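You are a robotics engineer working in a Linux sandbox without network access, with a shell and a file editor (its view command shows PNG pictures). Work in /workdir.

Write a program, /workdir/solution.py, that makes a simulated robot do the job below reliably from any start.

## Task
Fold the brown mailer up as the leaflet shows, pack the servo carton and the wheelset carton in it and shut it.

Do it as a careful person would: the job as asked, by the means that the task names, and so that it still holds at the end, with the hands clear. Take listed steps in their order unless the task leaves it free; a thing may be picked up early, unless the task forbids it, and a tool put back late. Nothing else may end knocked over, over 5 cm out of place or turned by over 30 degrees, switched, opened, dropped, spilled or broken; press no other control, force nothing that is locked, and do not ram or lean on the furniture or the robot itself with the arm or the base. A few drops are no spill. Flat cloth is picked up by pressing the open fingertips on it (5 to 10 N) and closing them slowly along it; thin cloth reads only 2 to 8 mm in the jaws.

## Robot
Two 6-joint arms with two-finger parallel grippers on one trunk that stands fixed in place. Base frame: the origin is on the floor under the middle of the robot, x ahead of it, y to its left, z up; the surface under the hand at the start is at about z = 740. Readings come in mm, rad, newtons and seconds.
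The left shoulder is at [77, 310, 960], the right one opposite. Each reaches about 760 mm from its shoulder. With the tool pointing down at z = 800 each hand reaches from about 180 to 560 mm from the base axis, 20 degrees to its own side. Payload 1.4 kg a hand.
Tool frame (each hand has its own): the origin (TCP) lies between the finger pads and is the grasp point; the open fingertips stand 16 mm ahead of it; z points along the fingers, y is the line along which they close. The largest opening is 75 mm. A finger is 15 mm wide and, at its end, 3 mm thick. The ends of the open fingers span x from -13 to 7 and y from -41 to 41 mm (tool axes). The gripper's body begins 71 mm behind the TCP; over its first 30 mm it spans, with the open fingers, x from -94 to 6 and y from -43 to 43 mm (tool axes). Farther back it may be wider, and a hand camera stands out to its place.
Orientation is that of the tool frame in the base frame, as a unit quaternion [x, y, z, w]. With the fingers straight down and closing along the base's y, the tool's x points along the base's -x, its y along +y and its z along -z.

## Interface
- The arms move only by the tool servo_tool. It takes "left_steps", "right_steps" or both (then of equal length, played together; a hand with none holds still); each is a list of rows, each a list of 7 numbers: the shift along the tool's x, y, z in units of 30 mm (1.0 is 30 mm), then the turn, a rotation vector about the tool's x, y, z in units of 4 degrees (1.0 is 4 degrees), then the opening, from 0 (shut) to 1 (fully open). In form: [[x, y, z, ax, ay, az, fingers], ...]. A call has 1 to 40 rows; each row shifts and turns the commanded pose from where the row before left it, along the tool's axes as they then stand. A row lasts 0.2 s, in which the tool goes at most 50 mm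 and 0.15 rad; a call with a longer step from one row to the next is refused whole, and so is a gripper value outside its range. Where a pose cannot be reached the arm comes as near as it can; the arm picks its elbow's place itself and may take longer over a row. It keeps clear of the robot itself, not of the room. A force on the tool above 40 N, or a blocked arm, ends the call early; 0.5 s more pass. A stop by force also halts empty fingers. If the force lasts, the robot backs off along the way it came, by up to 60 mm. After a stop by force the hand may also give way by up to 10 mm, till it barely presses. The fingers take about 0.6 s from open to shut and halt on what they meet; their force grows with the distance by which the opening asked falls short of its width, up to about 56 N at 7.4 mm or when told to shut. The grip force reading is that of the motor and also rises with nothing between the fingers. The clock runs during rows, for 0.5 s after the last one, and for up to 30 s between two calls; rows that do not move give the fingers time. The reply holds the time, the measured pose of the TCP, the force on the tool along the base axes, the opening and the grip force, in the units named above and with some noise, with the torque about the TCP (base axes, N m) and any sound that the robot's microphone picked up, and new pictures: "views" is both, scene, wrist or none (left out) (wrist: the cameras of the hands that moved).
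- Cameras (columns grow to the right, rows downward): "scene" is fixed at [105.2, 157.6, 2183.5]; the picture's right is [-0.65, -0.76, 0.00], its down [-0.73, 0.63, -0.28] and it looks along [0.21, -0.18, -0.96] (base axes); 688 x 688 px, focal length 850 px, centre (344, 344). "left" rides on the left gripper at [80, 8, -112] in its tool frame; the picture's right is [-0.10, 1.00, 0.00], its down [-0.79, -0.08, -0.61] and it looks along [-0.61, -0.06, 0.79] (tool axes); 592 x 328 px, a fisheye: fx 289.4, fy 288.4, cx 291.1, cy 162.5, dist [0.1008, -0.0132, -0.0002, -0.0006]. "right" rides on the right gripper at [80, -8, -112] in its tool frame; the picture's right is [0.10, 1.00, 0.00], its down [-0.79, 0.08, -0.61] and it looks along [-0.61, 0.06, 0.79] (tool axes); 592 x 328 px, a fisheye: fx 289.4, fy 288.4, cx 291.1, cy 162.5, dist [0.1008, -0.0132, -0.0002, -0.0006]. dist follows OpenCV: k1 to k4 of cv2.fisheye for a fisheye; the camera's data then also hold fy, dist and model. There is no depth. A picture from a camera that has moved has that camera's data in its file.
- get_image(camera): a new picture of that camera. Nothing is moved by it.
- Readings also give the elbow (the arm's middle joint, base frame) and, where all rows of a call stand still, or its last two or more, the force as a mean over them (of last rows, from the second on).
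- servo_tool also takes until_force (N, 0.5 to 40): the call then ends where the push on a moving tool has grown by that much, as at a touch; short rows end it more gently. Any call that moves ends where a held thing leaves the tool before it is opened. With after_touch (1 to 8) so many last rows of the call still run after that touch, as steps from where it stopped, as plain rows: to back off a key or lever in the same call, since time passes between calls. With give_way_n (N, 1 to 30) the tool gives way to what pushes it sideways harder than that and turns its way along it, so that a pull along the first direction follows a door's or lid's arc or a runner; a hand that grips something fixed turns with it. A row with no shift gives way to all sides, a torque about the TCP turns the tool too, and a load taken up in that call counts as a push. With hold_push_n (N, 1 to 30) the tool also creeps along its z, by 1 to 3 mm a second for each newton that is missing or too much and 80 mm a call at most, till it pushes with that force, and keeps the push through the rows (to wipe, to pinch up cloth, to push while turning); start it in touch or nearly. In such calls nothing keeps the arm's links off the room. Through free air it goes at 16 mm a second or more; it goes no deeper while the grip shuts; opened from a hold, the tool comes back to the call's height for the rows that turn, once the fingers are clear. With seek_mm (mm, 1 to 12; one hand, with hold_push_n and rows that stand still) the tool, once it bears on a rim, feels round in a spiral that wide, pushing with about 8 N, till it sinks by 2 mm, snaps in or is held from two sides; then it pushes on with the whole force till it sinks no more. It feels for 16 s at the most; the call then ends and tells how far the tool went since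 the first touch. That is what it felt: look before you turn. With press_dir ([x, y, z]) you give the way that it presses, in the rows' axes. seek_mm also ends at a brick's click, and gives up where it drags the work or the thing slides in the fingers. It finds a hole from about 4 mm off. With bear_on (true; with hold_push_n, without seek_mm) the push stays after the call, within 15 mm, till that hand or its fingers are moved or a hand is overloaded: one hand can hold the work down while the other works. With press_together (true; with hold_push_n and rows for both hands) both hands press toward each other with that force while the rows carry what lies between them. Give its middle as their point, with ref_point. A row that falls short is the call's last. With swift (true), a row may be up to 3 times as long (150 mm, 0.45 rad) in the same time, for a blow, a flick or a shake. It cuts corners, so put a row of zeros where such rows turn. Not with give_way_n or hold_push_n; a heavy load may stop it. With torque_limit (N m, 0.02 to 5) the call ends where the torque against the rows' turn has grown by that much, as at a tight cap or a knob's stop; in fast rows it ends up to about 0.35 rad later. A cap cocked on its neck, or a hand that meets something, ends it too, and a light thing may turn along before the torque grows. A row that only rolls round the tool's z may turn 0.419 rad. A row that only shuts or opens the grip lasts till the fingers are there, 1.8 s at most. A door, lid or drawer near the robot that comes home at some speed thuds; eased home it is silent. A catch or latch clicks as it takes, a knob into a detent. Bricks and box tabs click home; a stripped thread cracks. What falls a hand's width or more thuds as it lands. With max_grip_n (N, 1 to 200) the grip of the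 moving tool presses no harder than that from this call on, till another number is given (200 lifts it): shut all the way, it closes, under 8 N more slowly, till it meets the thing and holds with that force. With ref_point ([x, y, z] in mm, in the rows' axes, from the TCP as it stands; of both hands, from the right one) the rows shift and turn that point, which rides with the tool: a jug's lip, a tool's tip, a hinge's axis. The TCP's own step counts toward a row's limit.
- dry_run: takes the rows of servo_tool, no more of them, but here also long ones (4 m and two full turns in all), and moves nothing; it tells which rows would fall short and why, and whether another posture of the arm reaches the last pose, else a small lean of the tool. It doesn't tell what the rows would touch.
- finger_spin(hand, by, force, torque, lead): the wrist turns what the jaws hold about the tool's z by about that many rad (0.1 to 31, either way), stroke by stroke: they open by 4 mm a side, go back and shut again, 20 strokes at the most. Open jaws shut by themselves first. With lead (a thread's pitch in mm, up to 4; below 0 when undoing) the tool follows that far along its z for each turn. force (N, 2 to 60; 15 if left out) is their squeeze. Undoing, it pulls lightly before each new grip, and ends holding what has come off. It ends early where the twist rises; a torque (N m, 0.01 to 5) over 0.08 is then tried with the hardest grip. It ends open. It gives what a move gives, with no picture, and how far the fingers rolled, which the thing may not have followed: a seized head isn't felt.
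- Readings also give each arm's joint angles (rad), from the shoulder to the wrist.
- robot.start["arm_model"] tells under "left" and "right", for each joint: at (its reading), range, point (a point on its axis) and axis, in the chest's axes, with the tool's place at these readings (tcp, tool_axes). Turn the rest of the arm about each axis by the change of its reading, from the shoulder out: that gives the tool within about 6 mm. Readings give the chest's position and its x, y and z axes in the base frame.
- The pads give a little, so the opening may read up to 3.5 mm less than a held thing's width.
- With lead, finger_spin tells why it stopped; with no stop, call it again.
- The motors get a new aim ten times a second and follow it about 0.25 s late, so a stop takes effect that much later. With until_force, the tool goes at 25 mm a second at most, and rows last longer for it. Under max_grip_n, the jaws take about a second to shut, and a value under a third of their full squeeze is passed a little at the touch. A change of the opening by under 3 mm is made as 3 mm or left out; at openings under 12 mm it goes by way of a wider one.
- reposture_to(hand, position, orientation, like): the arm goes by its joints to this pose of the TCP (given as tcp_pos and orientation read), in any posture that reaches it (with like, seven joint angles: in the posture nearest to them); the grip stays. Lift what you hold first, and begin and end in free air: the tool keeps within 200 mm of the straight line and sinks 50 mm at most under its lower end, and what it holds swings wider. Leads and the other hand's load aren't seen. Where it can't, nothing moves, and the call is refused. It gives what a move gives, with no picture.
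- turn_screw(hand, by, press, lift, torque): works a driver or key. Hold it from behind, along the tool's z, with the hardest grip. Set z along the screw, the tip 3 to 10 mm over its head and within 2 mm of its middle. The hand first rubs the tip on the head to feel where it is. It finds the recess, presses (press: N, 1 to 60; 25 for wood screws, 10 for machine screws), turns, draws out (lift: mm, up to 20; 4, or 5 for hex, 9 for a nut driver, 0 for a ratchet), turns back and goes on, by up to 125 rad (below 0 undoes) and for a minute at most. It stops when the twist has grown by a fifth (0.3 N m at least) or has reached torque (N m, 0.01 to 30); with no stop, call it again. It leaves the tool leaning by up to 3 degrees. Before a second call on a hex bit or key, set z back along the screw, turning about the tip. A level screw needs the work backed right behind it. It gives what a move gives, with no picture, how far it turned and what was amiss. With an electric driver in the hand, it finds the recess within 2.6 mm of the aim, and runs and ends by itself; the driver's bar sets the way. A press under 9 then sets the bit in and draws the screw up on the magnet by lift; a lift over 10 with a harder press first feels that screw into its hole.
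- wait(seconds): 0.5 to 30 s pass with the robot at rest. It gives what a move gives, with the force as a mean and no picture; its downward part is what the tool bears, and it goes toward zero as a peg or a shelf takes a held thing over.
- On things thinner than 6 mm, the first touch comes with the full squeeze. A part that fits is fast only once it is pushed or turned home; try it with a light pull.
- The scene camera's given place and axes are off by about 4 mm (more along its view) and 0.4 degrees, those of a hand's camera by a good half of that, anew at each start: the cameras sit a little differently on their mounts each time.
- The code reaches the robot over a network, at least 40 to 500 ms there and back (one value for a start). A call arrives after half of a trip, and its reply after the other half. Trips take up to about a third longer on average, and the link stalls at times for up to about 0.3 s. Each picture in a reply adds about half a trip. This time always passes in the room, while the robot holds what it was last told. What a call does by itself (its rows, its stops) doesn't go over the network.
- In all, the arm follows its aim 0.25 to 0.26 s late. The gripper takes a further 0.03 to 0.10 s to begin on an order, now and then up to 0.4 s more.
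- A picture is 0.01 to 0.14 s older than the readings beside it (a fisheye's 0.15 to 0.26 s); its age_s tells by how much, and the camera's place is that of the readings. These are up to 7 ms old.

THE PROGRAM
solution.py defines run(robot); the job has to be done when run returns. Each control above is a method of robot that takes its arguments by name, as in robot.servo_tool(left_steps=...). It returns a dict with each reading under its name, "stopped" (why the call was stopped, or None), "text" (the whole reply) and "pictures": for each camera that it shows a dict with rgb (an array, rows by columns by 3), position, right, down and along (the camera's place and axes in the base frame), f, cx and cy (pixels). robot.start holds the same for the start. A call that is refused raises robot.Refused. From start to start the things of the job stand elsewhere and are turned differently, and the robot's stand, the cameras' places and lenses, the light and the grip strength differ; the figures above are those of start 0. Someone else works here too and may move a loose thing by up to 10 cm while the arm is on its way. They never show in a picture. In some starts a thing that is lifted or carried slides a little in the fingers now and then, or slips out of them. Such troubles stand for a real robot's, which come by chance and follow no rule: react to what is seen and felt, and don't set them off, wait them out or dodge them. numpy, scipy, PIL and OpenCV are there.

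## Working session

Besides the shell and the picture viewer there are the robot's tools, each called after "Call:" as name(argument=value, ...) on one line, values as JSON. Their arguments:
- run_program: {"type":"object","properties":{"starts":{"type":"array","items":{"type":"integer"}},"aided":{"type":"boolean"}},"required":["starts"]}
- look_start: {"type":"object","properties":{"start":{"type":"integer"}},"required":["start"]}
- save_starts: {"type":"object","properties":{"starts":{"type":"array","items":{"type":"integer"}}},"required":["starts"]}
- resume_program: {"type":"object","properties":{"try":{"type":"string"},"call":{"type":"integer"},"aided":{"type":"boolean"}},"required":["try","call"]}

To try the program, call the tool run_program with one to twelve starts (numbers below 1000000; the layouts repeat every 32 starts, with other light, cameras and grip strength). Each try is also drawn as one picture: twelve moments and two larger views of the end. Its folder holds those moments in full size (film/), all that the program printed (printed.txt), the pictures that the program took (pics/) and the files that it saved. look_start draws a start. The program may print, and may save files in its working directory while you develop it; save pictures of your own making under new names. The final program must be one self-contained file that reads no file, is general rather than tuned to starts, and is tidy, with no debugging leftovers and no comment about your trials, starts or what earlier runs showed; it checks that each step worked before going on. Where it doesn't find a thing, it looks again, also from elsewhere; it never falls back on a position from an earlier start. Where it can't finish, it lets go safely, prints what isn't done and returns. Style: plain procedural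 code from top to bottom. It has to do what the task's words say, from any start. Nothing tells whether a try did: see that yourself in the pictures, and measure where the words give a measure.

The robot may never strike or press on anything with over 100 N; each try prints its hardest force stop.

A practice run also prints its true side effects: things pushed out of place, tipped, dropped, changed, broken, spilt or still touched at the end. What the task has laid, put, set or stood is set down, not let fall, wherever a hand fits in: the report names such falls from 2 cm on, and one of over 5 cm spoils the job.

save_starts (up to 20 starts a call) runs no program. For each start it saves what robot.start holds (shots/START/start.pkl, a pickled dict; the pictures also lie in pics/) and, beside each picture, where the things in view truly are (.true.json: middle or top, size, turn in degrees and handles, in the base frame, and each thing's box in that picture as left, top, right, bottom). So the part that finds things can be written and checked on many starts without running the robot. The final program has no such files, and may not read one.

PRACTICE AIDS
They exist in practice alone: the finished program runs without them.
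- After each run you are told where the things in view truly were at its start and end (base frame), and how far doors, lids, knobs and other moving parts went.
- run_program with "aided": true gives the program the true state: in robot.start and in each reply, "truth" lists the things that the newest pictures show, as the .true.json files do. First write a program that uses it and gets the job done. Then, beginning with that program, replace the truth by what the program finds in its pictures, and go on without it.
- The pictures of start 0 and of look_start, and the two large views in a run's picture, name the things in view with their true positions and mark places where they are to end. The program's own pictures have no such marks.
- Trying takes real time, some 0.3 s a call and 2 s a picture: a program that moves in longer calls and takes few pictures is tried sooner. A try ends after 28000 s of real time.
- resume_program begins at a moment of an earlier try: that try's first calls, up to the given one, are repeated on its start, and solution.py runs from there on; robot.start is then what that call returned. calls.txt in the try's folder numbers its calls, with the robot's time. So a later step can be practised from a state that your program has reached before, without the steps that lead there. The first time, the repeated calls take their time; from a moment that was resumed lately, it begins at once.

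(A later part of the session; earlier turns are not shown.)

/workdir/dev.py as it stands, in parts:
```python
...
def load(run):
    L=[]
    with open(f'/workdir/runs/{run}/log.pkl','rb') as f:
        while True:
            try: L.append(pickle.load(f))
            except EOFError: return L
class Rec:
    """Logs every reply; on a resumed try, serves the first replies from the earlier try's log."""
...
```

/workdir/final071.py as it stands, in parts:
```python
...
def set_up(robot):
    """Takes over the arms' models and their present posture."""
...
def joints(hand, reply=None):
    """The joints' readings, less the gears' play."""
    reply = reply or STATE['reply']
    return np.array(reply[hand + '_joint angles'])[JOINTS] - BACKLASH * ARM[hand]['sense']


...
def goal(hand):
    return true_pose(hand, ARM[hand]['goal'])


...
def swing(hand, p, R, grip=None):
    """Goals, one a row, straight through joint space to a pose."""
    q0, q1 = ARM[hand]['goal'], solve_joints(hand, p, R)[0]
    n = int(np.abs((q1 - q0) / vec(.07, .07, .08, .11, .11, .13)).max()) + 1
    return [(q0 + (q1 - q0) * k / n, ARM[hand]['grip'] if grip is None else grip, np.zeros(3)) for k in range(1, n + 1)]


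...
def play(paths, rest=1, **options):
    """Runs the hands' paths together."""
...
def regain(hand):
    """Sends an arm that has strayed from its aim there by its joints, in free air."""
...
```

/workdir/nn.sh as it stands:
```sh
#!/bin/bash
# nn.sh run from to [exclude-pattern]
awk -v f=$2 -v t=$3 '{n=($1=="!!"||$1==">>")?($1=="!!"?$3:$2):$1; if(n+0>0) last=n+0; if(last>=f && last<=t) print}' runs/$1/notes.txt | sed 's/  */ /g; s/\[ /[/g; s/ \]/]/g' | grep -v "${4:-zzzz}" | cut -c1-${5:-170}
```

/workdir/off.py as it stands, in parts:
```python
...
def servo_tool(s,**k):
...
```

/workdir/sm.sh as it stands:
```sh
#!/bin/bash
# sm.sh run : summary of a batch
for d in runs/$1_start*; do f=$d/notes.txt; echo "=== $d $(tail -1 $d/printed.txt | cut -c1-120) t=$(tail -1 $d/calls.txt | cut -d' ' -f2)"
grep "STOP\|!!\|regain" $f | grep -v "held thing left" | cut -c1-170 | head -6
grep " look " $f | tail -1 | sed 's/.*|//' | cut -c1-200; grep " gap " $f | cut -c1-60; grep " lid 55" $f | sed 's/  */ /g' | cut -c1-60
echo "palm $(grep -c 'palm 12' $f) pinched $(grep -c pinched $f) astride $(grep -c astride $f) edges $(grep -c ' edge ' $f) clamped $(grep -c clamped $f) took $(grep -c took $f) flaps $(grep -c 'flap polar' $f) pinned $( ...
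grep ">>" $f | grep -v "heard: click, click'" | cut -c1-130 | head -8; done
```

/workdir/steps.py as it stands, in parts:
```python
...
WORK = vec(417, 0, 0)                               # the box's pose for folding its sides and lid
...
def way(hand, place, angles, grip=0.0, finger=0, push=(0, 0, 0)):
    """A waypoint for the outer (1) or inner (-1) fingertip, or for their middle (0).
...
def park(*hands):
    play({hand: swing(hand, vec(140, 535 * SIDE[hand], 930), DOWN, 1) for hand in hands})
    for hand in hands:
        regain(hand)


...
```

```bash
cd /workdir && ./sm.sh 074; for s in 12 15; do echo "== $s"; n=$(grep "put " runs/074_start$s/notes.txt | tail -1 | cut -d' ' -f1); ./nn.sh 074_start$s $n 700 "polar [0-9-]* [0-9]* short.*zz" 150 | awk '!/ polar .* short/ || / 163 polar/' | cut -c1-210; done
```

```text
=== runs/074_start10 Done: the mailer is folded, packed and shut. t=1096.5
 BW=91.0 FW=89.3 LIW=93.2 LLW=90.6 LOW=89.6 LWT=86.1 lid=91.5 RBE=89.5 RIW=91.4 RLW=93.2 ROW=89.6 RWT=88.0 TF=88.1
551 1091 gap [10.2, 10.0, 9.8, 10.2] r [ -0.2 133.2  92.6] f
520 1028 lid 55 [422. -1. 1.] pin [-4.1 86.3 62. ] r [ -8.6 
palm 4 pinched 6 astride 1 edges 3 clamped 1 took 4 flaps 9 pinned 1 squeezed 2 cal 1
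=== runs/074_start12 Stopped, because the right lid wing does not stay in. Not done: the lid is not shut. t=1145.5
!! stopped 348 stopped in row 1 (right hand): the force on the tool passed its limit at 49 N (the readings are from after the
STOP the right lid wing does not stay in
 
palm 3 pinched 9 astride 0 edges 3 clamped 1 took 4 flaps 12 pinned 0 squeezed 2 cal 1
=== runs/074_start14 Done: the mailer is folded, packed and shut. t=1050.1
 BW=91.0 FW=89.3 LIW=88.8 LLW=95.5 LOW=89.6 LWT=90.6 lid=91.5 RBE=89.5 RIW=90.0 RLW=93.6 ROW=89.6 RWT=89.4 TF=88.1
525 1045 gap [10.5, 10.2, 10.5, 10.5] r [ -1.3 133.4  93.4] 
496 985 lid 55 [407. 9. -2.] pin [-2.6 83.1 64.1] r [-11.9 -
palm 2 pinched 6 astride 1 edges 3 clamped 1 took 4 flaps 9 pinned 1 squeezed 2 cal 1
=== runs/074_start15 Stopped, because the left lid wing does not stay in. Not done: the lid is not shut. t=967.5
!! stopped 347 stopped in row 1 (left hand): the force on the tool passed its limit at 40 N (the readings are from after the 
STOP the left lid wing does not stay in
 
palm 4 pinched 8 astride 0 edges 3 clamped 0 took 4 flaps 10 pinned 0 squeezed 2 cal 1
=== runs/074_start16 Done: the mailer is folded, packed and shut. t=1253.5
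 BW=91.0 FW=89.3 LIW=92.4 LLW=91.1 LOW=89.6 LWT=86.9 lid=91.5 RBE=89.5 RIW=90.7 RLW=91.7 ROW=89.6 RWT=88.7 TF=88.1
544 1248 gap [10.8, 10.5, 10.2, 10.0] r [  1.4 129.3  93. ] 
516 1179 lid 55 [410. 5. 2.] pin [-2.9 84.7 63.9] r [ -9.1 -
palm 4 pinched 6 astride 1 edges 3 clamped 1 took 4 flaps 9 pinned 1 squeezed 2 cal 1
=== runs/074_start9 Done: the mailer is folded, packed and shut. t=1041.1
 BW=91.0 FW=89.3 LIW=91.0 LLW=93.9 LOW=89.6 LWT=88.4 lid=91.5 RBE=89.5 RIW=91.9 RLW=95.4 ROW=89.6 RWT=87.5 TF=88.1
537 1036 gap [10.0, 9.8, 9.8, 9.8] r [ -0.8 130.2  92.7] f [
509 976 lid 55 [418. 1. -2.] pin [-3.2 82.2 60.5] r [-11.3 -
palm 3 pinched 6 astride 1 edges 3 clamped 1 took 4 flaps 9 pinned 1 squeezed 2 cal 1
== 12
393 look [424.8 1.9 2.5] err [0.8 2.9 0.5] cost -14094 wrong 0 [] l=1 | BW=89.4 FW=90.4 LBE=89.5 LIW=92.5 LOW=89.6 LWT=86.9 RBE=89.5 RIW=89.2 ROW=89.6
393 768 put 37.4 r [-5.8 35.3 7.] f [1.5 -0.7 -0.3]
398 look [424.8 1.9 2.5] err [-0.2 2.9 0.5] cost -29084 wrong 0 [] l=1 | 
packed scene [array([0.2, -36.])]
400 look [424.5 2.2 2.2] err [-0.5 3.2 0.2] cost -29077 wrong 0 [] l=0 llw=1 rlw=-1 | 
404 look [424.5 2.2 2.2] err [-0.5 3.2 0.2] cost -16277 wrong 0 [] l=0 llw=1 rlw=-1 | BW=89.4 FW=90.4 LIW=92.5 LOW=89.6 LWT=86.9 RBE=89.5 RIW=89.2 ROW
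409 796 pinched 2.7 r [-53.4 51.1 45.7] f [0.9 -0.2 1.6]
410 look [426.2 -0.6 1.6] err [-0.8 3.4 0.6] cost -17354 wrong 0 [] l=0 llw=0 rlw=-2 | BW=89.5 FW=90.4 LBE=89.5 LIW=92.5 LOW=89.6 LWT=86.9 RBE=89.5 RI
416 look [418.7 -2. 0.] err [0.7 3. 1.] cost -16698 wrong 0 [] l=1 llw=-0 rlw=-0 | BW=89.5 FW=90.0 LBE=89.5 LIW=92.5 LOW=89.6 LWT=86.9 RBE=89.5 RIW=89
427 816 163 polar 156 38 short [1.7 -1.2 -3.] lag -2 lead [3.2 -0.4 2.4] give [-0.1 -0.1 0.6]
428 823 flap polar 157 39 l [38.5 41.2 104.4] f [1.2 -0.2 0.7]
436 look [419.2 -2.3 -0.5] err [0.2 2.7 0.5] cost -27417 wrong 0 [1873] l=0 rlw=-1 | 
437 look [419.2 -2.3 -0.5] err [0.2 2.7 0.5] cost -27417 wrong 0 [] l=0 rlw=-1 | 
440 look [419.2 -2.3 -0.5] err [0.2 2.7 0.5] cost -27809 wrong 0 [] l=0 rlw=-1 | LBE=89.5 LIW=92.5 LLW=94.7 LOW=89.6 LWT=86.9 RBE=89.5 RIW=89.3 ROW=89
445 856 clamped 2.1 r [47.2 57. 112.4] f [2.2 -1.7 1.5]
446 look [408.8 -0.1 -1.1] err [0.8 2.9 -0.1] cost -26476 wrong 0 [] l=-3 rlw=-1 | BW=89.9 FW=90.3 LLW=94.6 LOW=89.6 LWT=86.8 lid=-4.4 RBE=89.5 RIW=89
459 881 flap polar 107 51 l [3.9 -1.1 156.1] f [1.5 0.3 -1.3]
467 look [402. 3.5 -1.3] err [0. 2.5 0.7] cost -21029 wrong 0 [185] l=1 rlw=-1 | 
471 look [402. 3.5 -1.3] err [0. 2.5 0.7] cost -17870 wrong 2 [] l=1 rlw=-1 | BW=89.9 FW=90.2 LBE=89.5 LIW=92.5 LLW=94.6 LOW=89.6 LWT=86.8 RIW=89.4 RW
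476 916 pinched 2.9 l [-55.2 51.9 44.9] f [0.5 -0.4 -0.5] MISS 0.8
477 look [403. 3.2 -1.6] err [-0. 3.2 0.4] cost -17341 wrong 8 [] l=1 rlw=-0 | BW=89.9 FW=90.3 LBE=89.5 LIW=92.5 LLW=94.6 LOW=89.6 LWT=86.8 RIW=89.4 R
483 look [420.4 -1.2 0.4] err [-0.6 2.8 0.4] cost -17474 wrong 4 [] l=1 rlw=0 | BW=89.9 FW=89.9 LBE=89.5 LIW=92.6 LLW=94.6 LOW=89.6 LWT=86.8 RIW=89.4 
495 938 163 polar 165 31 short [7.8 -6.4 2.8] lag -12 lead [7.6 -3.8 -1.9] give [-0. 0.8 -0.9]
496 945 flap polar 160 37 r [41.1 42.3 105.] f [2.1 -2.7 0.7]
504 look [421.5 -0.2 0.7] err [0.5 2.8 0.7] cost -21686 wrong 0 [-2504] l=-0 rlw=-1 | 
508 look [421.5 -0.2 0.7] err [0.5 2.8 0.7] cost -18210 wrong 1 [] l=-0 rlw=-1 | BW=89.2 FW=89.6 LBE=89.5 LIW=92.6 LLW=94.6 LOW=89.6 LWT=86.8 RIW=89.4
513 979 pinched 2.9 l [-56.1 50.6 44.4] f [0.1 0.8 2.]
514 look [421.8 0. 0.1] err [-0.2 3. 0.1] cost -17563 wrong 4 [] l=-0 rlw=-1 | BW=89.3 FW=89.8 LBE=89.5 LIW=92.6 LLW=94.5 LOW=89.6 LWT=86.8 RIW=89.4 R
516 look [421.8 0. 0.1] err [-0.2 3. 0.1] cost -17525 wrong 3 [] l=-0 rlw=-1 | BW=89.3 FW=90.3 LBE=89.5 LIW=92.6 LLW=94.5 LOW=89.6 LWT=86.8 RIW=89.4 R
528 996 163 polar 162 31 short [7.2 -5.9 1.] lag -10 lead [9.4 -4.5 -5.1] give [-0.9 -0.3 -1.5]
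529 1002 flap polar 158 34 r [41.2 45.2 105.7] f [2.8 -4.5 -0.2]
537 look [421. 0. 0.] err [-0. 3. 1.] cost -21728 wrong 0 [-2447] l=-0 rlw=-0 | 
541 look [421. 0. 0.] err [-0. 3. 1.] cost -18233 wrong 0 [] l=-0 rlw=-0 | BW=89.3 FW=90.7 LBE=89.5 LIW=92.6 LLW=94.5 LOW=89.6 LWT=86.7 RIW=89.5 ROW=8
546 1036 pinched 2.7 l [-53.5 50.4 46.4] f [-0.1 0.6 2.]
547 look [423.5 0.7 -0.4] err [-0.5 2.7 0.6] cost -17545 wrong 7 [] l=-0 rlw=-1 | BW=89.4 FW=90.4 LBE=89.5 LIW=92.6 LLW=94.5 LOW=89.6 LWT=86.7 RIW=89.
553 look [420.8 1. 0.] err [-0.2 3. 1.] cost -17463 wrong 3 [] l=-0 rlw=-1 | BW=89.4 FW=90.0 LBE=89.5 LIW=92.6 LLW=94.5 LOW=89.6 LWT=86.7 RIW=89.5 ROW
565 1058 163 polar 162 33 short [6.2 -4.1 1.] lag -7 lead [6.8 -2.8 -3.4] give [-0.3 1.1 0.2]
566 1065 flap polar 163 35 r [43.9 44. 104.4] f [1.9 -2.9 0.7]
574 look [422.4 1.9 0.6] err [0.4 2.9 0.6] cost -21813 wrong 0 [-2565] l=-1 rlw=-2 | 
578 look [422.4 1.9 0.6] err [0.4 2.9 0.6] cost -18180 wrong 4 [] l=-0 rlw=-2 | BW=89.3 FW=90.4 LBE=89.5 LIW=92.7 LLW=94.5 LOW=89.6 LWT=86.7 RIW=89.5 
583 1099 pinched 2.9 l [-54.8 50.5 45.1] f [0.6 -1.2 -2.5]
584 look [423.6 1.4 0.6] err [-0.4 2.4 0.6] cost -17596 wrong 4 [] l=-0 rlw=-2 | BW=89.4 FW=90.5 LBE=89.5 LIW=92.7 LLW=94.5 LOW=89.6 LWT=86.7 RIW=89.5
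590 look [418.9 -1. 0.] err [-1.1 3. 1.] cost -17571 wrong 10 [] l=-1 rlw=-0 | BW=89.4 FW=89.9 LBE=89.5 LIW=92.7 LLW=94.5 LOW=89.6 LWT=86.7 RIW=89.5 R
602 1120 163 polar 162 32 short [7. -4.2 2.6] lag -7 lead [6.7 -2.3 -5.9] give [-0.1 1.1 -0.7]
603 1127 flap polar 163 35 r [43.6 43.8 107.1] f [2.4 -3.4 0.1]
611 look [418.9 2.4 0.1] err [-0.1 3.4 0.1] cost -21628 wrong 0 [-2471] l=-1 rlw=-2 | 
STOP the right lid wing does not stay in
== 15
392 look [424.7 3.6 0.9] err [-4.3 1.6 -0.1] cost -10976 wrong 0 [] l=-0 | BW=89.4 FW=90.6 LBE=89.5 LIW=90.1 LOW=89.6 LWT=89.3 RBE=89.5 RIW=92.4 ROW=8
392 734 put 37.2 r [3.5 28.9 13.6] f [1.2 -0.4 -1.5]
397 look [424.7 3.6 0.9] err [-4.3 1.6 -0.1] cost -23117 wrong 0 [] l=-0 | 
packed scene [array([-9.6, -29.2]), array([-50.6, 86.4])]
399 look [424.7 3.6 1.] err [-4.3 1.6 0.] cost -23150 wrong 0 [] l=0 llw=-1 rlw=1 | 
403 look [424.7 3.8 1.] err [-4.3 1.8 0.] cost -12406 wrong 0 [] l=0 llw=-1 rlw=1 | BW=89.4 FW=90.6 LIW=90.1 LOW=89.6 LWT=89.3 RBE=89.5 RIW=92.4 ROW=8
408 762 pinched 2.9 r [-55.9 52.5 44.3] f [-0.4 1.5 4.2]
409 look [422.6 3.5 0.1] err [-4.4 1.5 0.1] cost -13515 wrong 0 [] l=0 llw=-1 rlw=-0 | BW=89.5 FW=90.5 LBE=89.5 LIW=90.1 LOW=89.6 LWT=89.3 RBE=89.5 RI
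411 look [422.6 3.5 0.1] err [-4.4 1.5 0.1] cost -14164 wrong 0 [] l=0 llw=-1 rlw=0 | BW=89.5 FW=90.1 LBE=89.5 LIW=90.1 LOW=89.6 LWT=89.3 RBE=89.5 RIW
423 777 163 polar 157 33 short [6.3 -2.1 -0.1] lag -4 lead [5.9 -2.2 6.9] give [-0.1 0.5 -0.1]
424 784 flap polar 159 37 l [40.9 42.9 104.7] f [1.6 -2. 0.3]
432 look [424.5 1.3 -0.7] err [-4.5 1.3 0.3] cost -23272 wrong 0 [-4430] l=-0 rlw=2 llw=-3 | 
436 look [424.5 1.6 -0.7] err [-4.5 1.6 0.3] cost -13322 wrong 0 [] l=-0 rlw=2 llw=-3 | BW=89.3 FW=89.8 LIW=90.1 LOW=89.6 LWT=89.3 RBE=89.5 RIW=92.4 R
441 816 pinched 2.7 r [-55.1 51.3 45.5] f [-0.1 0.4 1.4]
442 look [424.5 1.6 -0.7] err [-4.5 1.6 1.3] cost -14157 wrong 0 [] l=-0 rlw=2 llw=-3 | BW=89.4 FW=89.9 LBE=89.5 LIW=90.1 LOW=89.6 LWT=89.3 RBE=89.5 R
448 look [417.5 1.3 -0.3] err [-4.5 2.3 0.7] cost -13886 wrong 0 [] l=-0 rlw=1 llw=-3 | BW=89.4 FW=90.1 LBE=89.5 LIW=90.1 LOW=89.6 LWT=89.2 RBE=89.5 R
460 836 163 polar 157 32 short [6.8 -2.7 0.8] lag -5 lead [5.3 -2.1 8.] give [-0.8 0.2 0.4]
461 842 flap polar 159 36 l [41. 43.7 104.5] f [0.7 -1. 0.8]
469 look [417.5 1.3 -0.4] err [-4.5 2.3 0.6] cost -23251 wrong 0 [-4458] l=-1 rlw=1 llw=-2 | 
473 look [417.5 1.3 -0.4] err [-4.5 2.3 0.6] cost -13258 wrong 0 [] l=-1 rlw=1 llw=-3 | BW=89.3 FW=90.4 LIW=90.1 LOW=89.6 LWT=89.2 RBE=89.5 RIW=92.4 R
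478 874 pinched 2.7 r [-53.1 49.9 46.] f [-0.3 0.7 1.9]
479 look [418. 1. -1.1] err [-5. 2. -0.1] cost -13877 wrong 0 [] l=-1 rlw=0 llw=-2 | BW=89.3 FW=90.4 LBE=89.5 LIW=90.1 LOW=89.6 LWT=89.2 RBE=89.5 RIW=
481 look [418. 1. -1.1] err [-5. 2. -0.1] cost -14129 wrong 0 [] l=-1 rlw=0 llw=-2 | BW=89.4 FW=90.4 LBE=89.5 LIW=90.1 LOW=89.6 LWT=89.2 RBE=89.5 RIW=
493 890 163 polar 160 32 short [7.1 -3.8 -1.] lag -7 lead [4.6 -1.2 7.3] give [-0.3 0.8 1.2]
494 896 flap polar 160 35 l [42. 43.8 105.] f [1.4 -1.8 0.4]
502 look [419.4 -0.6 -2.1] err [-4.6 1.4 -0.1] cost -22972 wrong 0 [-4436] l=-1 rlw=0 llw=-2 | 
506 look [419.4 -0.6 -2.1] err [-4.6 1.4 -0.1] cost -13137 wrong 0 [] l=-1 rlw=0 llw=-2 | BW=89.3 FW=90.2 LIW=90.1 LOW=89.6 LWT=89.2 RBE=89.5 RIW=92.4
511 928 pinched 2.7 r [-52.5 49.8 46.8] f [-0.5 0.6 1.5]
512 look [420.2 -0.9 -2.3] err [-4.8 2.1 0.7] cost -14378 wrong 0 [] l=-1 rlw=1 llw=-3 | BW=89.3 FW=90.3 LBE=89.5 LIW=90.1 LOW=89.6 LWT=89.2 RBE=89.5 
514 look [420.2 -1.2 -2.3] err [-4.8 1.8 0.7] cost -14463 wrong 0 [] l=-1 rlw=1 llw=-3 | BW=89.3 FW=90.3 LBE=89.5 LIW=90.1 LOW=89.6 LWT=89.2 RBE=89.5 
526 943 163 polar 157 31 short [7.3 -2.3 -0.1] lag -4 lead [4.4 -0.9 8.] give [-0.5 0.5 0.7]
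527 950 flap polar 157 35 l [40.4 44.7 104.4] f [2. -2.4 -0.1]
535 look [421.4 -1.9 -3.3] err [-4.6 2.1 0.7] cost -22566 wrong 0 [-4396] l=-1 rlw=0 llw=-2 | 
STOP the left lid wing does not stay in
```

```bash
cd /workdir && ./nn.sh 074_start12 325 360 zzzz 170; python3 - <<'E' 2>&1 | tail -70
import dev, numpy as np
for run,h,ns in (('074_start12','right',list(range(345,356))+list(range(484,500))),('074_start15','left',list(range(344,352))+list(range(412,426)))):
    L=dev.load(run)
    for n in ns:
        name,kw,r=L[n]
        if name=='servo_tool': print(n,{k:(len(v),round(v[-1][6],2)) if 'steps' in k else v for k,v in kw.items()},np.round(r.get(h+'_tcp_pos')),r.get(h+'_width'),r.get(h+'_grip_force'),np.round(r[h+'_contact_force']),r['stopped'] or '')
E
```

```text
325 644 edge r [-1.7 221.6 -1.7] f [0.5 -7.1 -4.6]
326 645 peel 16 polar 16 128 r [0.1 211.1 32.4] f [-0.4 -6.4 -3.]
327 646 peel 28 polar 32 111 r [4.9 182.2 55.8] f [-0.6 -3. -2.1]
329 look [422.6 1.7 2.1] err [-0.4 2.7 1.1] cost -45635 wrong 0 [] l=-1 | BW=88.3 FW=90.5 LBE=89.5 LIW=92.4 LOW=89.6 LWT=87.0 RFE=90.4 RIW=18.0
332 653 before r [0.6 239.8 5.8] f [-0.4 1.2 1.5]
333 655 under r [-2.1 203.5 6.] f [0.8 -1. -0.4]
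334 658 up polar 88 101 r [-5.1 91.8 102.9] f [1. -0.9 -0.3]
336 662 roll [-6.1 62.7 104.8] r [-6.5 99.7 55.] f [1.5 -1.9 -0.9]
337 663 roll [-6.4 48.1 93.1] r [-6.5 90.7 47.7] f [2.8 -5.4 -4.1]
338 665 roll [-2.8 39.4 63.4] r [-2.3 89.7 44.4] f [1.4 -3. -4.5]
339 667 roll [6.3 48.1 28.] r [6.9 90.3 25.7] f [-0.4 -0.9 0.3]
340 669 roll [16.4 61.9 11.] r [16.9 92. 11.1] f [1.4 0.4 0.7]
341 671 squeezed 35: 8.5 gf 34.0 r [17.8 85.8 9.7] f [4.2 -0.7 -4.]
343 675 palm 6 w 13.8 gf 1.4 F 21 r [30.4 85.6 21.8] f [4.5 -1.5 -8.9]
344 678 palm -1 w 13.8 gf 1.5 F -1 r [31.3 82.9 20.2] f [1.6 -0.6 -2.9]
345 680 palm -1 w 9.0 gf 28.0 F -1 r [31.6 84.5 20.7] f [1.8 -1. -3.]
346 683 palm 12 w 8.8 gf 27.4 F 26 r [28.4 86.8 20.6] f [5.1 -1.4 -12.1]
347 687 palm 27 w 8.8 gf 27.4 F 37 r [24. 91.2 13.3] f [3.3 -0.4 -18.7]
!! stopped 348 stopped in row 1 (right hand): the force on the tool passed its limit at 49 N (the readings are from after the
 >> 348 ['heard: click, click']
349 689 palm 27 w 13.9 gf 0.3 F 4 r [34.9 85. 22.9] f [1.8 -0.5 -3.1]
350 692 palm 8 w 13.9 gf 0.2 F 19 r [33.1 84.2 21.] f [2.9 -0.9 -9.5]
351 694 palm 4 w 9.0 gf 25.7 F 6 r [33. 85.4 20.2] f [6.1 -2. -12.6]
345 {'right_steps': (5, 0.0), 'max_grip_n': 9} [449. -88. 767.] 9.0 28.0 [-2. -1. -1.] 
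346 {'right_steps': (13, 0.0), 'max_grip_n': 9} [445. -88. 767.] 8.8 27.4 [-1. -3. 26.] 
347 {'right_steps': (19, 0.0), 'max_grip_n': 9} [440. -93. 759.] 8.8 27.4 [-2. -1. 37.] 
348 {'right_steps': (5, 0.18), 'max_grip_n': 25} [450. -87. 767.] 13.9 0.3 [-2. -2.  6.] stopped in row 1 (right hand): the force on the tool passed its limit at 49 N (the readings are from after the stop); the commanded pose is now the measured one
349 {'left_steps': (2, 0.0)} [451. -86. 768.] 13.9 0.3 [-2.  1.  4.] 
350 {'right_steps': (9, 0.18), 'max_grip_n': 25} [450. -88. 766.] 13.9 0.2 [-2.  1. 19.] 
351 {'right_steps': (7, 0.0), 'max_grip_n': 25} [450. -89. 767.] 9.0 25.7 [-5. -1.  6.] 
352 {'right_steps': (2, 0.0)} [451. -88. 768.] 9.0 26.1 [-5. -1.  3.] 
353 {'right_steps': (4, 0.5)} [448. -91. 765.] 38.1 0.1 [-2. -1. -0.] 
354 {'right_steps': (4, 0.5)} [450. -90. 840.] 38.1 0.0 [-1. -1. -3.] 
355 {'right_steps': (10, 0.0)} [ 356. -216.  882.] 0.0 0.0 [-7.  2. -0.] 
484 {'right_steps': (6, 0.0)} [ 489. -183.  846.] 0.0 17.6 [-5.  2.  1.] 
485 {'right_steps': (3, 0.0)} [ 482. -134.  842.] 0.0 17.6 [ 6. -1. -2.] 
486 {'right_steps': (2, 0.0)} [ 482. -133.  845.] 0.0 18.1 [ 8. -2. -4.] 
487 {'right_steps': (2, 0.0)} [ 482. -133.  846.] 0.0 18.0 [ 8. -2. -3.] 
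488 {'right_steps': (3, 0.0)} [ 451. -131.  850.] 0.0 17.4 [ 7. -3. -2.] 
489 {'right_steps': (2, 0.0)} [ 452. -132.  851.] 0.0 17.9 [ 7. -1. -4.] 
490 {'right_steps': (2, 0.0)} [ 442. -122.  864.] 0.0 18.3 [ 6. -2. -2.] 
491 {'right_steps': (3, 0.0)} [ 430. -112.  857.] 0.0 17.7 [ 5. -2. -2.] 
492 {'right_steps': (3, 0.0)} [430. -99. 856.] 0.0 18.4 [ 6. -1. -2.] 
493 {'right_steps': (3, 0.0)} [436. -84. 853.] 0.0 18.1 [ 4. -0. -1.] 
494 {'right_steps': (3, 0.0)} [452. -71. 854.] 0.0 18.0 [ 1. -2.  3.] 
495 {'right_steps': (3, 0.0)} [463. -62. 853.] 0.0 18.4 [-1. -2.  4.] 
496 {'right_steps': (31, 0.0)} [459. -58. 851.] 0.0 18.4 [ 3. -2. -0.] 
497 {'right_steps': (10, 0.0)} [ 438. -202.  872.] 0.0 17.9 [-6.  3.  1.] 
498 {'right_steps': (7, 0.0)} [ 346. -214.  885.] 0.0 17.9 [ 5. -1. -0.] 
499 {'left_steps': (3, 0.0)} [ 346. -216.  884.] 0.0 17.5 [ 4. -1. -1.] 
344 {'left_steps': (5, 0.0), 'max_grip_n': 9} [444.  83. 775.] 9.6 19.1 [-1. -1.  0.] 
345 {'left_steps': (13, 0.0), 'max_grip_n': 9} [440.  82. 774.] 9.4 11.7 [-2. -1. 24.] 
346 {'left_steps': (19, 0.0), 'max_grip_n': 9} [433.  84. 765.] 9.4 11.4 [ 0. -1. 33.] 
347 {'left_steps': (5, 0.18), 'max_grip_n': 25} [445.  79. 778.] 19.6 0.6 [-2.  1.  6.] stopped in row 1 (left hand): the force on the tool passed its limit at 40 N (the readings are from after the stop); the commanded pose is now the measured one
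348 {'right_steps': (2, 0.0)} [445.  79. 778.] 19.6 0.4 [-1.  2.  3.] 
349 {'left_steps': (9, 0.18), 'max_grip_n': 25} [444.  82. 775.] 12.7 1.2 [-2. -0. 18.] 
350 {'left_steps': (7, 0.0), 'max_grip_n': 25} [446.  83. 777.] 8.8 36.7 [-5.  1.  6.] 
351 {'left_steps': (2, 0.0)} [446.  83. 778.] 8.8 35.8 [-3.  0.  3.] 
412 {'left_steps': (5, 0.0)} [493. 180. 835.] 0.0 0.0 [-5. -1.  1.] 
413 {'left_steps': (3, 0.0)} [486. 128. 837.] 0.0 0.0 [ 7.  1. -2.] 
414 {'left_steps': (2, 0.0)} [489. 133. 844.] 0.0 0.1 [ 7.  2. -3.] 
415 {'left_steps': (2, 0.0)} [491. 130. 846.] 0.0 0.1 [-3.  1. -3.] 
416 {'left_steps': (3, 0.0)} [457. 125. 846.] 0.0 0.0 [ 6.  2. -1.] 
417 {'left_steps': (2, 0.0)} [456. 125. 854.] 0.0 0.0 [ 6.  1. -2.] 
418 {'left_steps': (2, 0.0)} [443. 118. 855.] 0.0 0.1 [ 4.  1. -2.] 
419 {'left_steps': (2, 0.0)} [435. 106. 855.] 0.0 0.1 [ 5.  0. -3.] 
420 {'left_steps': (3, 0.0)} [433.  93. 855.] 0.0 0.0 [ 6.  0. -3.] 
421 {'left_steps': (3, 0.0)} [441.  77. 855.] 0.0 0.0 [ 5.  0. -2.] 
422 {'left_steps': (3, 0.0)} [451.  66. 857.] 0.0 0.0 [ 4.  1. -2.] 
423 {'left_steps': (3, 0.0)} [461.  56. 857.] 0.0 0.0 [0. 1. 3.] 
424 {'left_steps': (31, 0.0)} [460.  52. 859.] 0.0 0.0 [ 4.  1. -1.] 
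425 {'left_steps': (10, 0.0)} [441. 200. 863.] 0.0 0.0 [-7. -3.  2.] 
```

```bash
cd /workdir && python3 - <<'E' 2>&1 | tail -30
import dev, numpy as np
for run,h in (('074_start12','right'),('074_start15','left')):
    L=dev.load(run); o=[]
    for n,(name,kw,r) in enumerate(L):
        for x in r.get('truth') or []:
            if h+' lid wing' in x['name'] and r.get('pictures') and n>300: o.append((n,x['now']))
    print(run,o)
E
./nn.sh 074_start12 483 497; ./nn.sh 074_start15 411 425;  n=$(grep "pinched" runs/074_start14/notes.txt | tail -1 | cut -d' ' -f1); ./nn.sh 074_start14 $n $((n+22)) look; python3 sheet.py 074_start12 467 504 s 2 467,483,504; cp v/a.png v/b.png;  python3 sheet.py 074_start15 399 432 s 2 399,432; python3 -c "
import cv2,numpy as np
a=cv2.imread('v/a.png');b=cv2.imread('v/b.png');cv2.imwrite('v/a.png',cv2.resize(np.vstack([b,a]),None,fx=.75,fy=.75))"
```

```text
074_start12 [(317, 1.4), (322, 1.4), (374, -1.4), (382, -1.4), (387, -1.4), (390, -1.4), (393, -1.4), (404, -1.4), (410, -1.4), (416, -1.4), (440, -1.4), (446, -0.8), (471, -0.5), (578, -1.5)]
074_start15 [(316, 0.6), (362, -1.2), (367, -1.2), (370, -1.2), (373, -1.2), (392, -1.2), (403, -1.2), (409, -1.2), (411, -1.2), (436, -1.4), (442, -1.4), (448, -1.4), (473, -1.4), (479, -1.4), (481, -1.4), (506, -1.4), (512, -1.4), (514, -1.4)]
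483 look [420.4 -1.2 0.4] err [-0.6 2.8 0.4] cost -17474 wrong 4 [] l=1 rlw=0 | BW=89.9 FW=89.9 LBE=89.5 LIW=92.6 LLW=94.6 LOW=89.6 LWT=86.8 RIW=89.4 ROW=89.6 RWT=90.0 TF
488 930 20 polar 36 44 short [-5.1 -18. -10.4] lag -23 lead [-3.6 -12.6 -7.3] give [0.1 -0.6 -1.6]
489 931 41 polar 35 45 short [-6.6 -2. -9.1] lag -2 lead [-6. -14. -8.] give [-0.1 -0.6 -1.5]
490 932 61 polar 52 45 short [-4.9 1.8 5.6] lag 2 lead [-6. -12.7 -4.1] give [0.1 0.1 -0.6]
491 933 82 polar 69 49 short [-8.5 5.1 -0.3] lag 6 lead [-6. -9.1 -4.3] give [-0.2 -0.2 -1.]
492 934 103 polar 84 45 short [-3.6 8.5 -0.] lag 11 lead [-6. -3.2 -4.3] give [-0.2 -0.1 -1.]
493 936 123 polar 104 39 short [2.3 6.9 -1.4] lag 11 lead [-4.4 1.7 -5.3] give [-0.3 0. -1.]
494 937 144 polar 136 30 short [9.3 -1.4 2.1] lag -3 lead [2.1 0.7 -3.8] give [-0.2 0.3 -0.9]
495 938 163 polar 165 31 short [7.8 -6.4 2.8] lag -12 lead [7.6 -3.8 -1.9] give [-0. 0.8 -0.9]
496 945 flap polar 160 37 r [41.1 42.3 105.] f [2.1 -2.7 0.7]
411 look [422.6 3.5 0.1] err [-4.4 1.5 0.1] cost -14164 wrong 0 [] l=0 llw=-1 rlw=0 | BW=89.5 FW=90.1 LBE=89.5 LIW=90.1 LOW=89.6 LWT=89.3 RBE=89.5 RIW=92.4 ROW=89.6 RWT=8
416 770 20 polar 35 41 short [-2.7 -16.9 9.2] lag -23 lead [-1.9 -11.8 6.4] give [-0.3 -0.5 0.2]
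417 770 41 polar 38 41 short [-3.1 -3.7 0.6] lag -5 lead [-4.1 -14.4 6.9] give [-0.4 -0.4 0.2]
418 772 61 polar 53 46 short [-7.4 0.6 -0.8] lag 1 lead [-6. -14. 6.3] give [-0.9 -0.1 -0.1]
419 772 82 polar 69 47 short [-8. 5. -0.4] lag 6 lead [-6. -10.5 6.] give [-1.1 0.3 -0.2]
420 774 103 polar 85 44 short [-4. 8.8 0.8] lag 12 lead [-6. -4.3 6.5] give [-0.9 0.6 -0.2]
421 775 123 polar 108 37 short [2.4 4.3 1.3] lag 7 lead [-4.3 -1.3 7.5] give [-0.5 0.3 -0.2]
422 776 144 polar 132 31 short [8.3 0.8 -0.7] lag 1 lead [1.5 -0.7 7.] give [0. 0.3 -0.5]
423 777 163 polar 157 33 short [6.3 -2.1 -0.1] lag -4 lead [5.9 -2.2 6.9] give [-0.1 0.5 -0.1]
424 784 flap polar 159 37 l [40.9 42.9 104.7] f [1.6 -2. 0.3]
458 919 pinched 2.6 l [-56.3 49.4 46.1] f [-0.1 0.6 1.1] MISS 6.8
465 927 20 polar 18 39 short [-1. -3.4 -3.7] lag -5 lead [-0.7 -2.4 -2.6] give [0.6 0.9 -0.7]
466 928 41 polar 29 41 short [0.2 4.3 1.3] lag 6 lead [-0.5 0.6 -1.7] give [1.9 1.5 -0.4]
467 930 61 polar 55 44 short [-2.2 0.4 -0.7] lag 1 lead [-2.1 0.9 -2.2] give [2.2 0.7 -0.4]
468 931 82 polar 77 45 short [-4.2 -1.1 0.6] lag -1 lead [-5.1 0.1 -1.7] give [2. 0.2 -0.1]
469 932 103 polar 92 41 short [0.4 1.7 -0.9] lag 2 lead [-4.8 1.3 -2.3] give [1.3 -0.5 -0.3]
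470 933 123 polar 112 36 short [4.9 0.7 1.4] lag 1 lead [-1.4 1.7 -1.3] give [1.2 -0.6 0.2]
471 934 144 polar 133 34 short [6.1 1.4 -0.8] lag 2 lead [2.9 2.7 -1.9] give [0.5 0.8 -0.7]
472 936 163 polar 159 36 short [4.1 -2.3 0.5] lag -4 lead [5.7 1.1 -1.6] give [1.1 1. -0.4]
473 943 flap polar 162 40 r [41.4 39.1 106.5] f [1.9 -2.2 -1.2]
```

View /workdir/v/a.png

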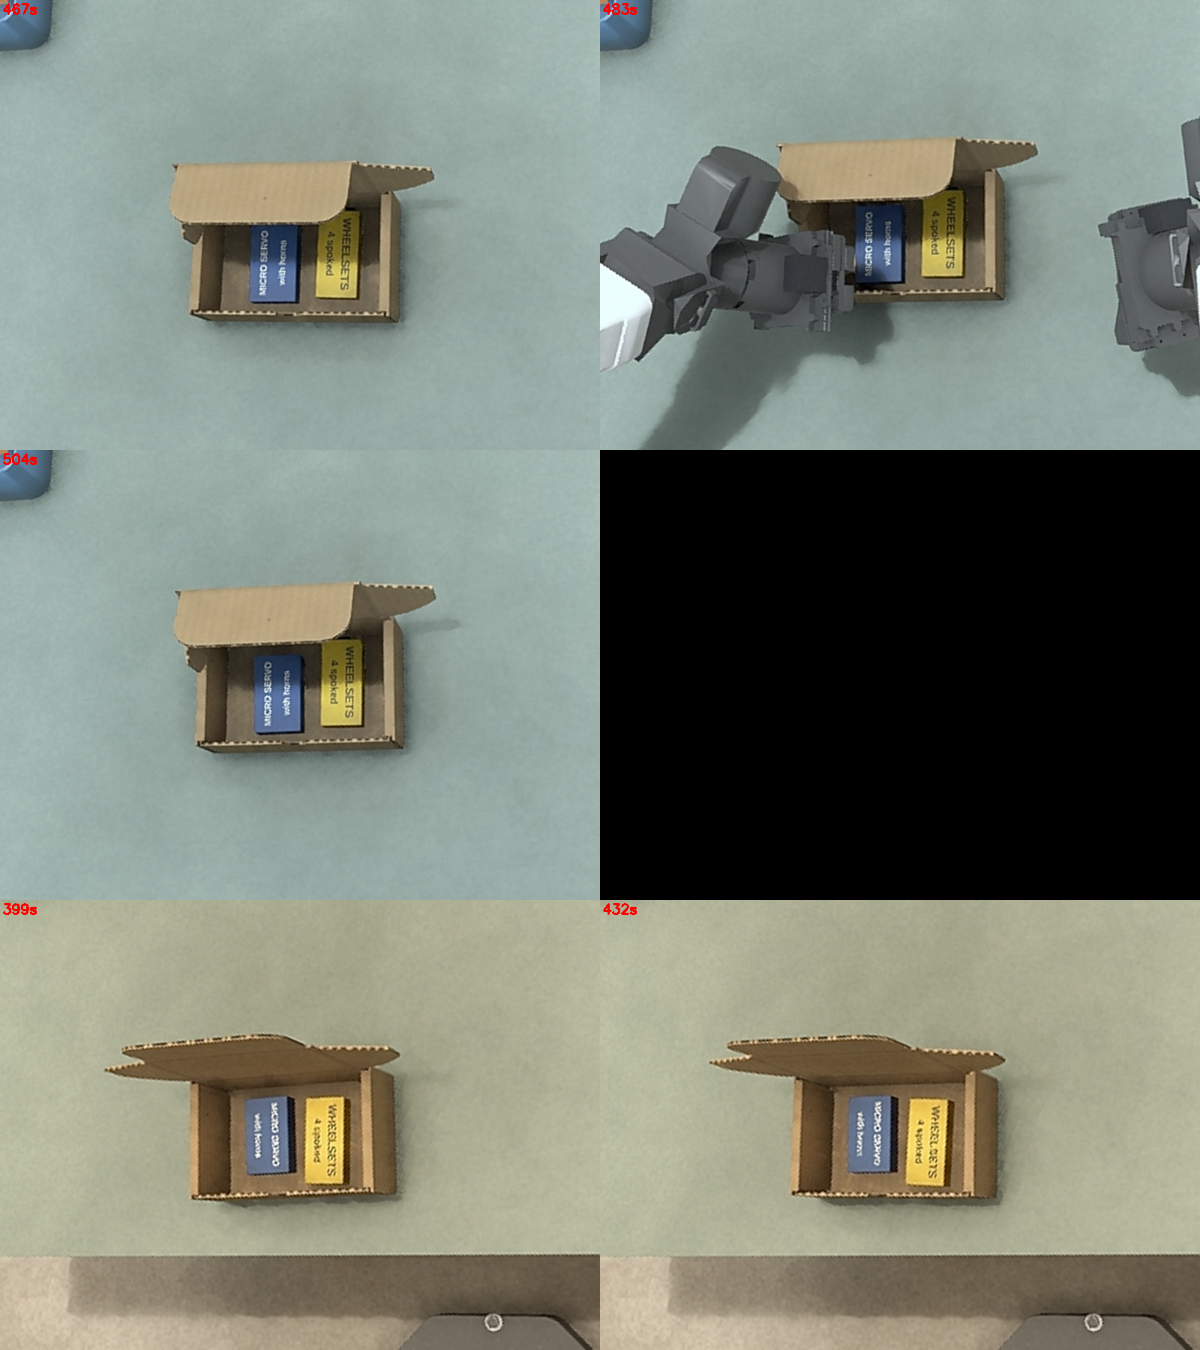

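```bash
cd /workdir && grep -h -A1 "^regain " runs/0[56]*/notes.txt | cut -c1-100 | head -20; for d in runs/072_* runs/074_*; do echo "$d: $(grep "palm \|click" $d/notes.txt | awk '{ if($1==">>") printf "[%s] ", (NF>5?"CC":"C"); else if ($4==12) printf "| %s/%s ", $8,$10; else if ($4==27) printf "%s ", $10; }')"; done
python3 - <<'E' 2>&1 | tail -30
import dev, numpy as np
from scipy.spatial.transform import Rotation as R
# measured TCP at each park, before and after the stop
for run,h in (('074_start12','right'),('074_start15','left'),('074_start14','right')):
    L=dev.load(run); o=[]
    for n,(name,kw,r) in enumerate(L):
        p=r.get(h+'_tcp_pos')
        if name=='servo_tool' and h+'_steps' in kw and abs(p[1])>500 and p[0]<180: o.append((n,np.round(p).tolist()))
    print(run,o)
E
```

```text
regain right True [  86.7   38.4 -106.4]
regained [ 1.1 -4.8 -1. ]
--
regain right True [-17.  -42.4   4.6]
regained [-9.7  4.  -0.3]
--
regain right True [-93.2  26.   98.6]
regained [ 4.4 -5.   8.8]
--
regain right True [  32.     1.8 -112.4]
regained [ 4.8 -0.8  1.8]
--
regain right True [ 1.7  8.9 56.7]
regained [-9.4 -2.3  7. ]
--
regain left True [-21.9 -16.6  74.5]
regained [-9.1  1.9 -7.4]
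--
regain left True [-28.8 -33.9  66.8]
regained [-8.   0.5 -6.2]
runs/072_start1: | 10.8/22 [C] 29 27 [C] | 11.8/20 31 29 
runs/072_start3: | 5.1/20 [C] 28 29 [C] | 24.0/22 31 27 
runs/072_start4: | 11.0/21 31 [C] 29 [C] | 24.6/20 29 27 
runs/072_start5: | 21.6/26 34 30 | 10.1/20 [C] 28 27 [C] | 11.0/22 31 29 
runs/072_start6: | 10.1/24 32 31 | 20.0/22 30 [C] 28 | 24.6/25 36 [C] 32 
runs/072_start7: | 8.5/23 [C] 32 32 | 6.1/22 31 [C] 28 
runs/074_start10: | 10.3/23 34 34 | 31.5/22 31 29 | 8.0/21 [C] 28 25 | 10.8/22 [C] 32 30 
runs/074_start12: | 10.9/23 33 33 | 6.0/20 [C] 29 27 | 27.4/26 37 [C] 4 
runs/074_start14: | 9.6/23 34 [C] 31 [C] | 22.5/25 36 32 
runs/074_start15: | 23.5/25 36 31 | 26.9/24 33 31 | 23.0/23 35 [C] 29 [C] | 11.7/24 33 3 
runs/074_start16: | 26.1/27 36 32 | 30.0/23 35 30 | 19.2/25 33 [C] 28 [C] | 5.4/18 31 28 
runs/074_start9: | 25.9/25 35 31 | 8.8/21 31 [C] 29 [C] | 11.0/21 33 30 
074_start12 [(1, [135.0, -537.0, 948.0]), (14, [141.0, -538.0, 947.0]), (41, [138.0, -526.0, 949.0]), (120, [140.0, -520.0, 946.0]), (271, [140.0, -523.0, 947.0]), (360, [139.0, -526.0, 959.0]), (397, [142.0, -528.0, 962.0]), (435, [141.0, -527.0, 960.0]), (466, [139.0, -529.0, 957.0]), (503, [141.0, -526.0, 957.0]), (536, [141.0, -529.0, 961.0]), (573, [140.0, -526.0, 959.0]), (610, [142.0, -530.0, 962.0]), (612, [142.0, -530.0, 962.0])]
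074_start15 [(1, [138.0, 536.0, 947.0]), (8, [140.0, 535.0, 948.0]), (28, [140.0, 542.0, 950.0]), (121, [144.0, 543.0, 951.0]), (275, [141.0, 542.0, 951.0]), (359, [142.0, 544.0, 959.0]), (377, [144.0, 546.0, 960.0]), (431, [143.0, 545.0, 960.0]), (468, [144.0, 547.0, 960.0]), (501, [144.0, 547.0, 960.0]), (534, [143.0, 545.0, 959.0]), (536, [142.0, 546.0, 959.0])]
074_start14 [(1, [135.0, -537.0, 948.0]), (14, [139.0, -534.0, 946.0]), (41, [136.0, -531.0, 952.0]), (126, [140.0, -530.0, 949.0]), (264, [139.0, -532.0, 950.0]), (348, [138.0, -532.0, 948.0]), (384, [137.0, -532.0, 949.0]), (418, [137.0, -531.0, 948.0]), (448, [138.0, -532.0, 948.0]), (480, [138.0, -534.0, 947.0]), (520, [139.0, -535.0, 949.0]), (526, [138.0, -533.0, 950.0])]
```

```bash
cd /workdir && cat > solution.py <<'G'
import sys; sys.path.insert(0,'/workdir')
import steps
from steps import *
from dev import Rec
def run(robot):
    robot=Rec(robot); set_up(robot); STATE['pose']=WORK.copy(); h='right'
    def cycle(tag):
        play({h: swing(h, *way(h,(-70,200,230),(40,15,20))[:3])}, rest=2)
        a=(joints(h)-ARM[h]['goal'])*1000; d=tip(h)-goal(h)[0]
        play({h: swing(h, vec(140,-535,930), DOWN, 1)}, rest=2)
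        print(tag,a,d,(joints(h)-ARM[h]['goal'])*1000,tip(h)-goal(h)[0])
    park(h); cycle('first'); cycle('second')
    for k in range(2):
        ARM[h]['lost']=True; regain(h); print(STATE['reply']['text'][:150].replace('\n',' | '), (joints(h)-ARM[h]['goal'])*1000); cycle('after plain reposture')
    robot.servo_tool(right_steps=[[.3,-.2,-.3,.5,.5,-.4,1]]*1+[[0]*6+[1]]); cycle('offset')
    ARM[h]['lost']=True; regain(h); print((joints(h)-ARM[h]['goal'])*1000); cycle('after reposture'); cycle('again')
G
```

```text
(no output)
```

Call:
run_program(starts=[12], aided=true)

```text
start 12: the program ran to its end; ended at 65 s after 19 calls; force stops 0; side effects: none; picture: runs/075_start12/film.png
truly, at the start (base frame, mm): brown mailer middle [447.0, -134.0, 741.0], turned -71.0 degrees; servo carton middle [408.0, 255.0, 750.0], turned 43.0 degrees; brown mailer inside top [451.0, -133.0, 743.0], turned -71.0 degrees; wheelset carton middle [438.0, -392.0, 749.0], turned 144.0 degrees; brown mailer left inner wall middle [385.0, 48.0, 741.0], turned to 0.0 degrees (shut 90.0, open 0.0); brown mailer left wall top middle [396.0, 14.0, 741.0], turned to 0.0 degrees (shut 90.0, open 0.0); brown mailer left outer wall middle [408.0, -20.0, 741.0], turned to -0.0 degrees (shut 90.0, open 0.0); brown mailer left front ear middle [331.0, -59.0, 741.0], turned to -0.0 degrees (shut 90.0, open 0.0); brown mailer right front ear middle [401.0, -265.0, 741.0], turned to -0.0 degrees (shut 90.0, open 0.0); brown mailer front wall middle [365.0, -162.0, 741.0], turned to 0.0 degrees (shut 90.0, open 0.0); brown mailer left back ear middle [492.0, -4.0, 741.0], turned to 0.0 degrees (shut 90.0, open 0.0); brown mailer right outer wall middle [486.0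, -249.0, 741.0], turned to -0.0 degrees (shut 90.0, open 0.0); brown mailer right wall top middle [497.0, -283.0, 741.0], turned to 0.0 degrees (shut 90.0, open 0.0); brown mailer right inner wall middle [509.0, -316.0, 741.0], turned to 0.0 degrees (shut 90.0, open 0.0); brown mailer left lid wing middle [577.0, 17.0, 741.0], turned to 0.0 degrees (shut 90.0, open 0.0); brown mailer back wall middle [529.0, -106.0, 741.0], turned to -0.0 degrees (shut 90.0, open 0.0)
truly, at the end (base frame, mm): brown mailer middle [447.0, -134.0, 741.0], turned -71.0 degrees; servo carton middle [408.0, 255.0, 750.0], turned 43.0 degrees; brown mailer inside top [451.0, -133.0, 743.0], turned -71.0 degrees; wheelset carton middle [438.0, -392.0, 749.0], turned 144.0 degrees; brown mailer left inner wall middle [385.0, 48.0, 741.0], turned to 0.0 degrees (shut 90.0, open 0.0); brown mailer left wall top middle [396.0, 14.0, 741.0], turned to 0.0 degrees (shut 90.0, open 0.0); brown mailer left outer wall middle [408.0, -20.0, 741.0], turned to -0.0 degrees (shut 90.0, open 0.0); brown mailer left front ear middle [331.0, -59.0, 741.0], turned to -0.0 degrees (shut 90.0, open 0.0); brown mailer left back ear middle [492.0, -4.0, 741.0], turned to 0.0 degrees (shut 90.0, open 0.0); brown mailer front wall middle [365.0, -162.0, 741.0], turned to 0.0 degrees (shut 90.0, open 0.0); brown mailer left lid wing middle [577.0, 17.0, 741.0], turned to 0.0 degrees (shut 90.0, open 0.0); brown mailer back wall middle [529.0, -106.0, 741.0], turned to -0.0 degrees (shut 90.0, open 0.0); brown mailer lid middle [609.0, -79.0, 741.0], turned to -0.0 degrees (shut 90.0, open 0.0); brown mailer right front ear middle [401.0, -265.0, 741.0], turned to -0.0 degrees (shut 90.0, open 0.0); brown mailer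 right outer wall middle [486.0, -249.0, 741.0], turned to -0.0 degrees (shut 90.0, open 0.0); brown mailer right back ear middle [562.0, -210.0, 741.0], turned to 0.0 degrees (shut 90.0, open 0.0)
truly, parts that move: brown mailer left inner wall turns from 90 (shut) to 0 (open) degrees: 0 at the start, 0 to 0 on the way, 0 at the end; brown mailer left wall top turns from 90 (shut) to 0 (open) degrees: 0 at the start, 0 to 0 on the way, 0 at the end; brown mailer left outer wall turns from 90 (shut) to 0 (open) degrees: -0 at the start, -0 to -0 on the way, -0 at the end; brown mailer left front ear turns from 90 (shut) to 0 (open) degrees: -0 at the start, -0 to -0 on the way, -0 at the end; brown mailer right front ear turns from 90 (shut) to 0 (open) degrees: -0 at the start, -0 to -0 on the way, -0 at the end; brown mailer front wall turns from 90 (shut) to 0 (open) degrees: 0 at the start, 0 to 0 on the way, 0 at the end; brown mailer left back ear turns from 90 (shut) to 0 (open) degrees: 0 at the start, 0 to 0 on the way, 0 at the end; brown mailer right outer wall turns from 90 (shut) to 0 (open) degrees: -0 at the start, -0 to -0 on the way, -0 at the end
first [-1.2  4.9 11.6  7.   6.  -6.4] [-4.2 -1.2 -4.2] [ 4.3  1.3 -8.2  7.4 -4.8  4.7] [2.  0.5 1.6]
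second [ 2.8  6.9  8.6 -3.   8.   0.6] [-1.8 -0.3 -4.6] [ -2.7 -12.7  -3.2   9.4  -0.8  -2.3] [-1.   0.7  3.8]
t: 21.6 | left_tcp_pos: [321.5, 85.1, 952.6] | left_orientation: [0.006, 1.0, -0.007, 0.001] | left_contact_force: [-0.3, -0.1, -0.3] | left_torque: [0.04, 0. [ -2.7 -10.7   0.8   3.4  -0.8  -4.3]
after plain reposture [ 0.8  2.9  2.6  6.   8.  -2.4] [-2.  -0.9 -2. ] [ 4.3 -3.7 -5.2  7.4 -0.8  7.7] [1.  1.  2.2]
t: 30.5 | left_tcp_pos: [321.5, 85.1, 952.6] | left_orientation: [0.006, 1.0, -0.007, 0.001] | left_contact_force: [-0.2, -0.7, 0.5] | left_torque: [0.01, 0.0 [ 1.3 -3.7 -1.2  5.4 -0.8  2.7]
after plain reposture [ -2.2  -2.1  13.6   7.    8.  -11.4] [-4.6 -1.9 -3.2] [  6.3  -0.7 -13.2  10.4   1.2   7.7] [ 1.9 -0.3  3.5]
offset [ 23.8 -19.1  72.6  13.   44.   -2.4] [-24.2   0.8 -14. ] [ -5.7 -29.7 -12.2  23.4  44.2 -37.3] [-9.2 -4.2 11.9]
[ -5.7 -28.7  -6.2   9.4  25.2 -27.3]
after reposture [-1.2 -2.1  9.6  9.   6.  -0.4] [-4.3 -1.  -1.7] [ -9.7   3.3 -13.2   5.4  -0.8  -7.3] [-1.1 -3.2  2.4]
again [ 4.8 -2.1  4.6  6.   8.   6.6] [-3.1  0.5 -0.9] [ 1.3 -3.7  7.8 -3.6 -0.8 -0.3] [-0.1  1.3 -1. ]
```

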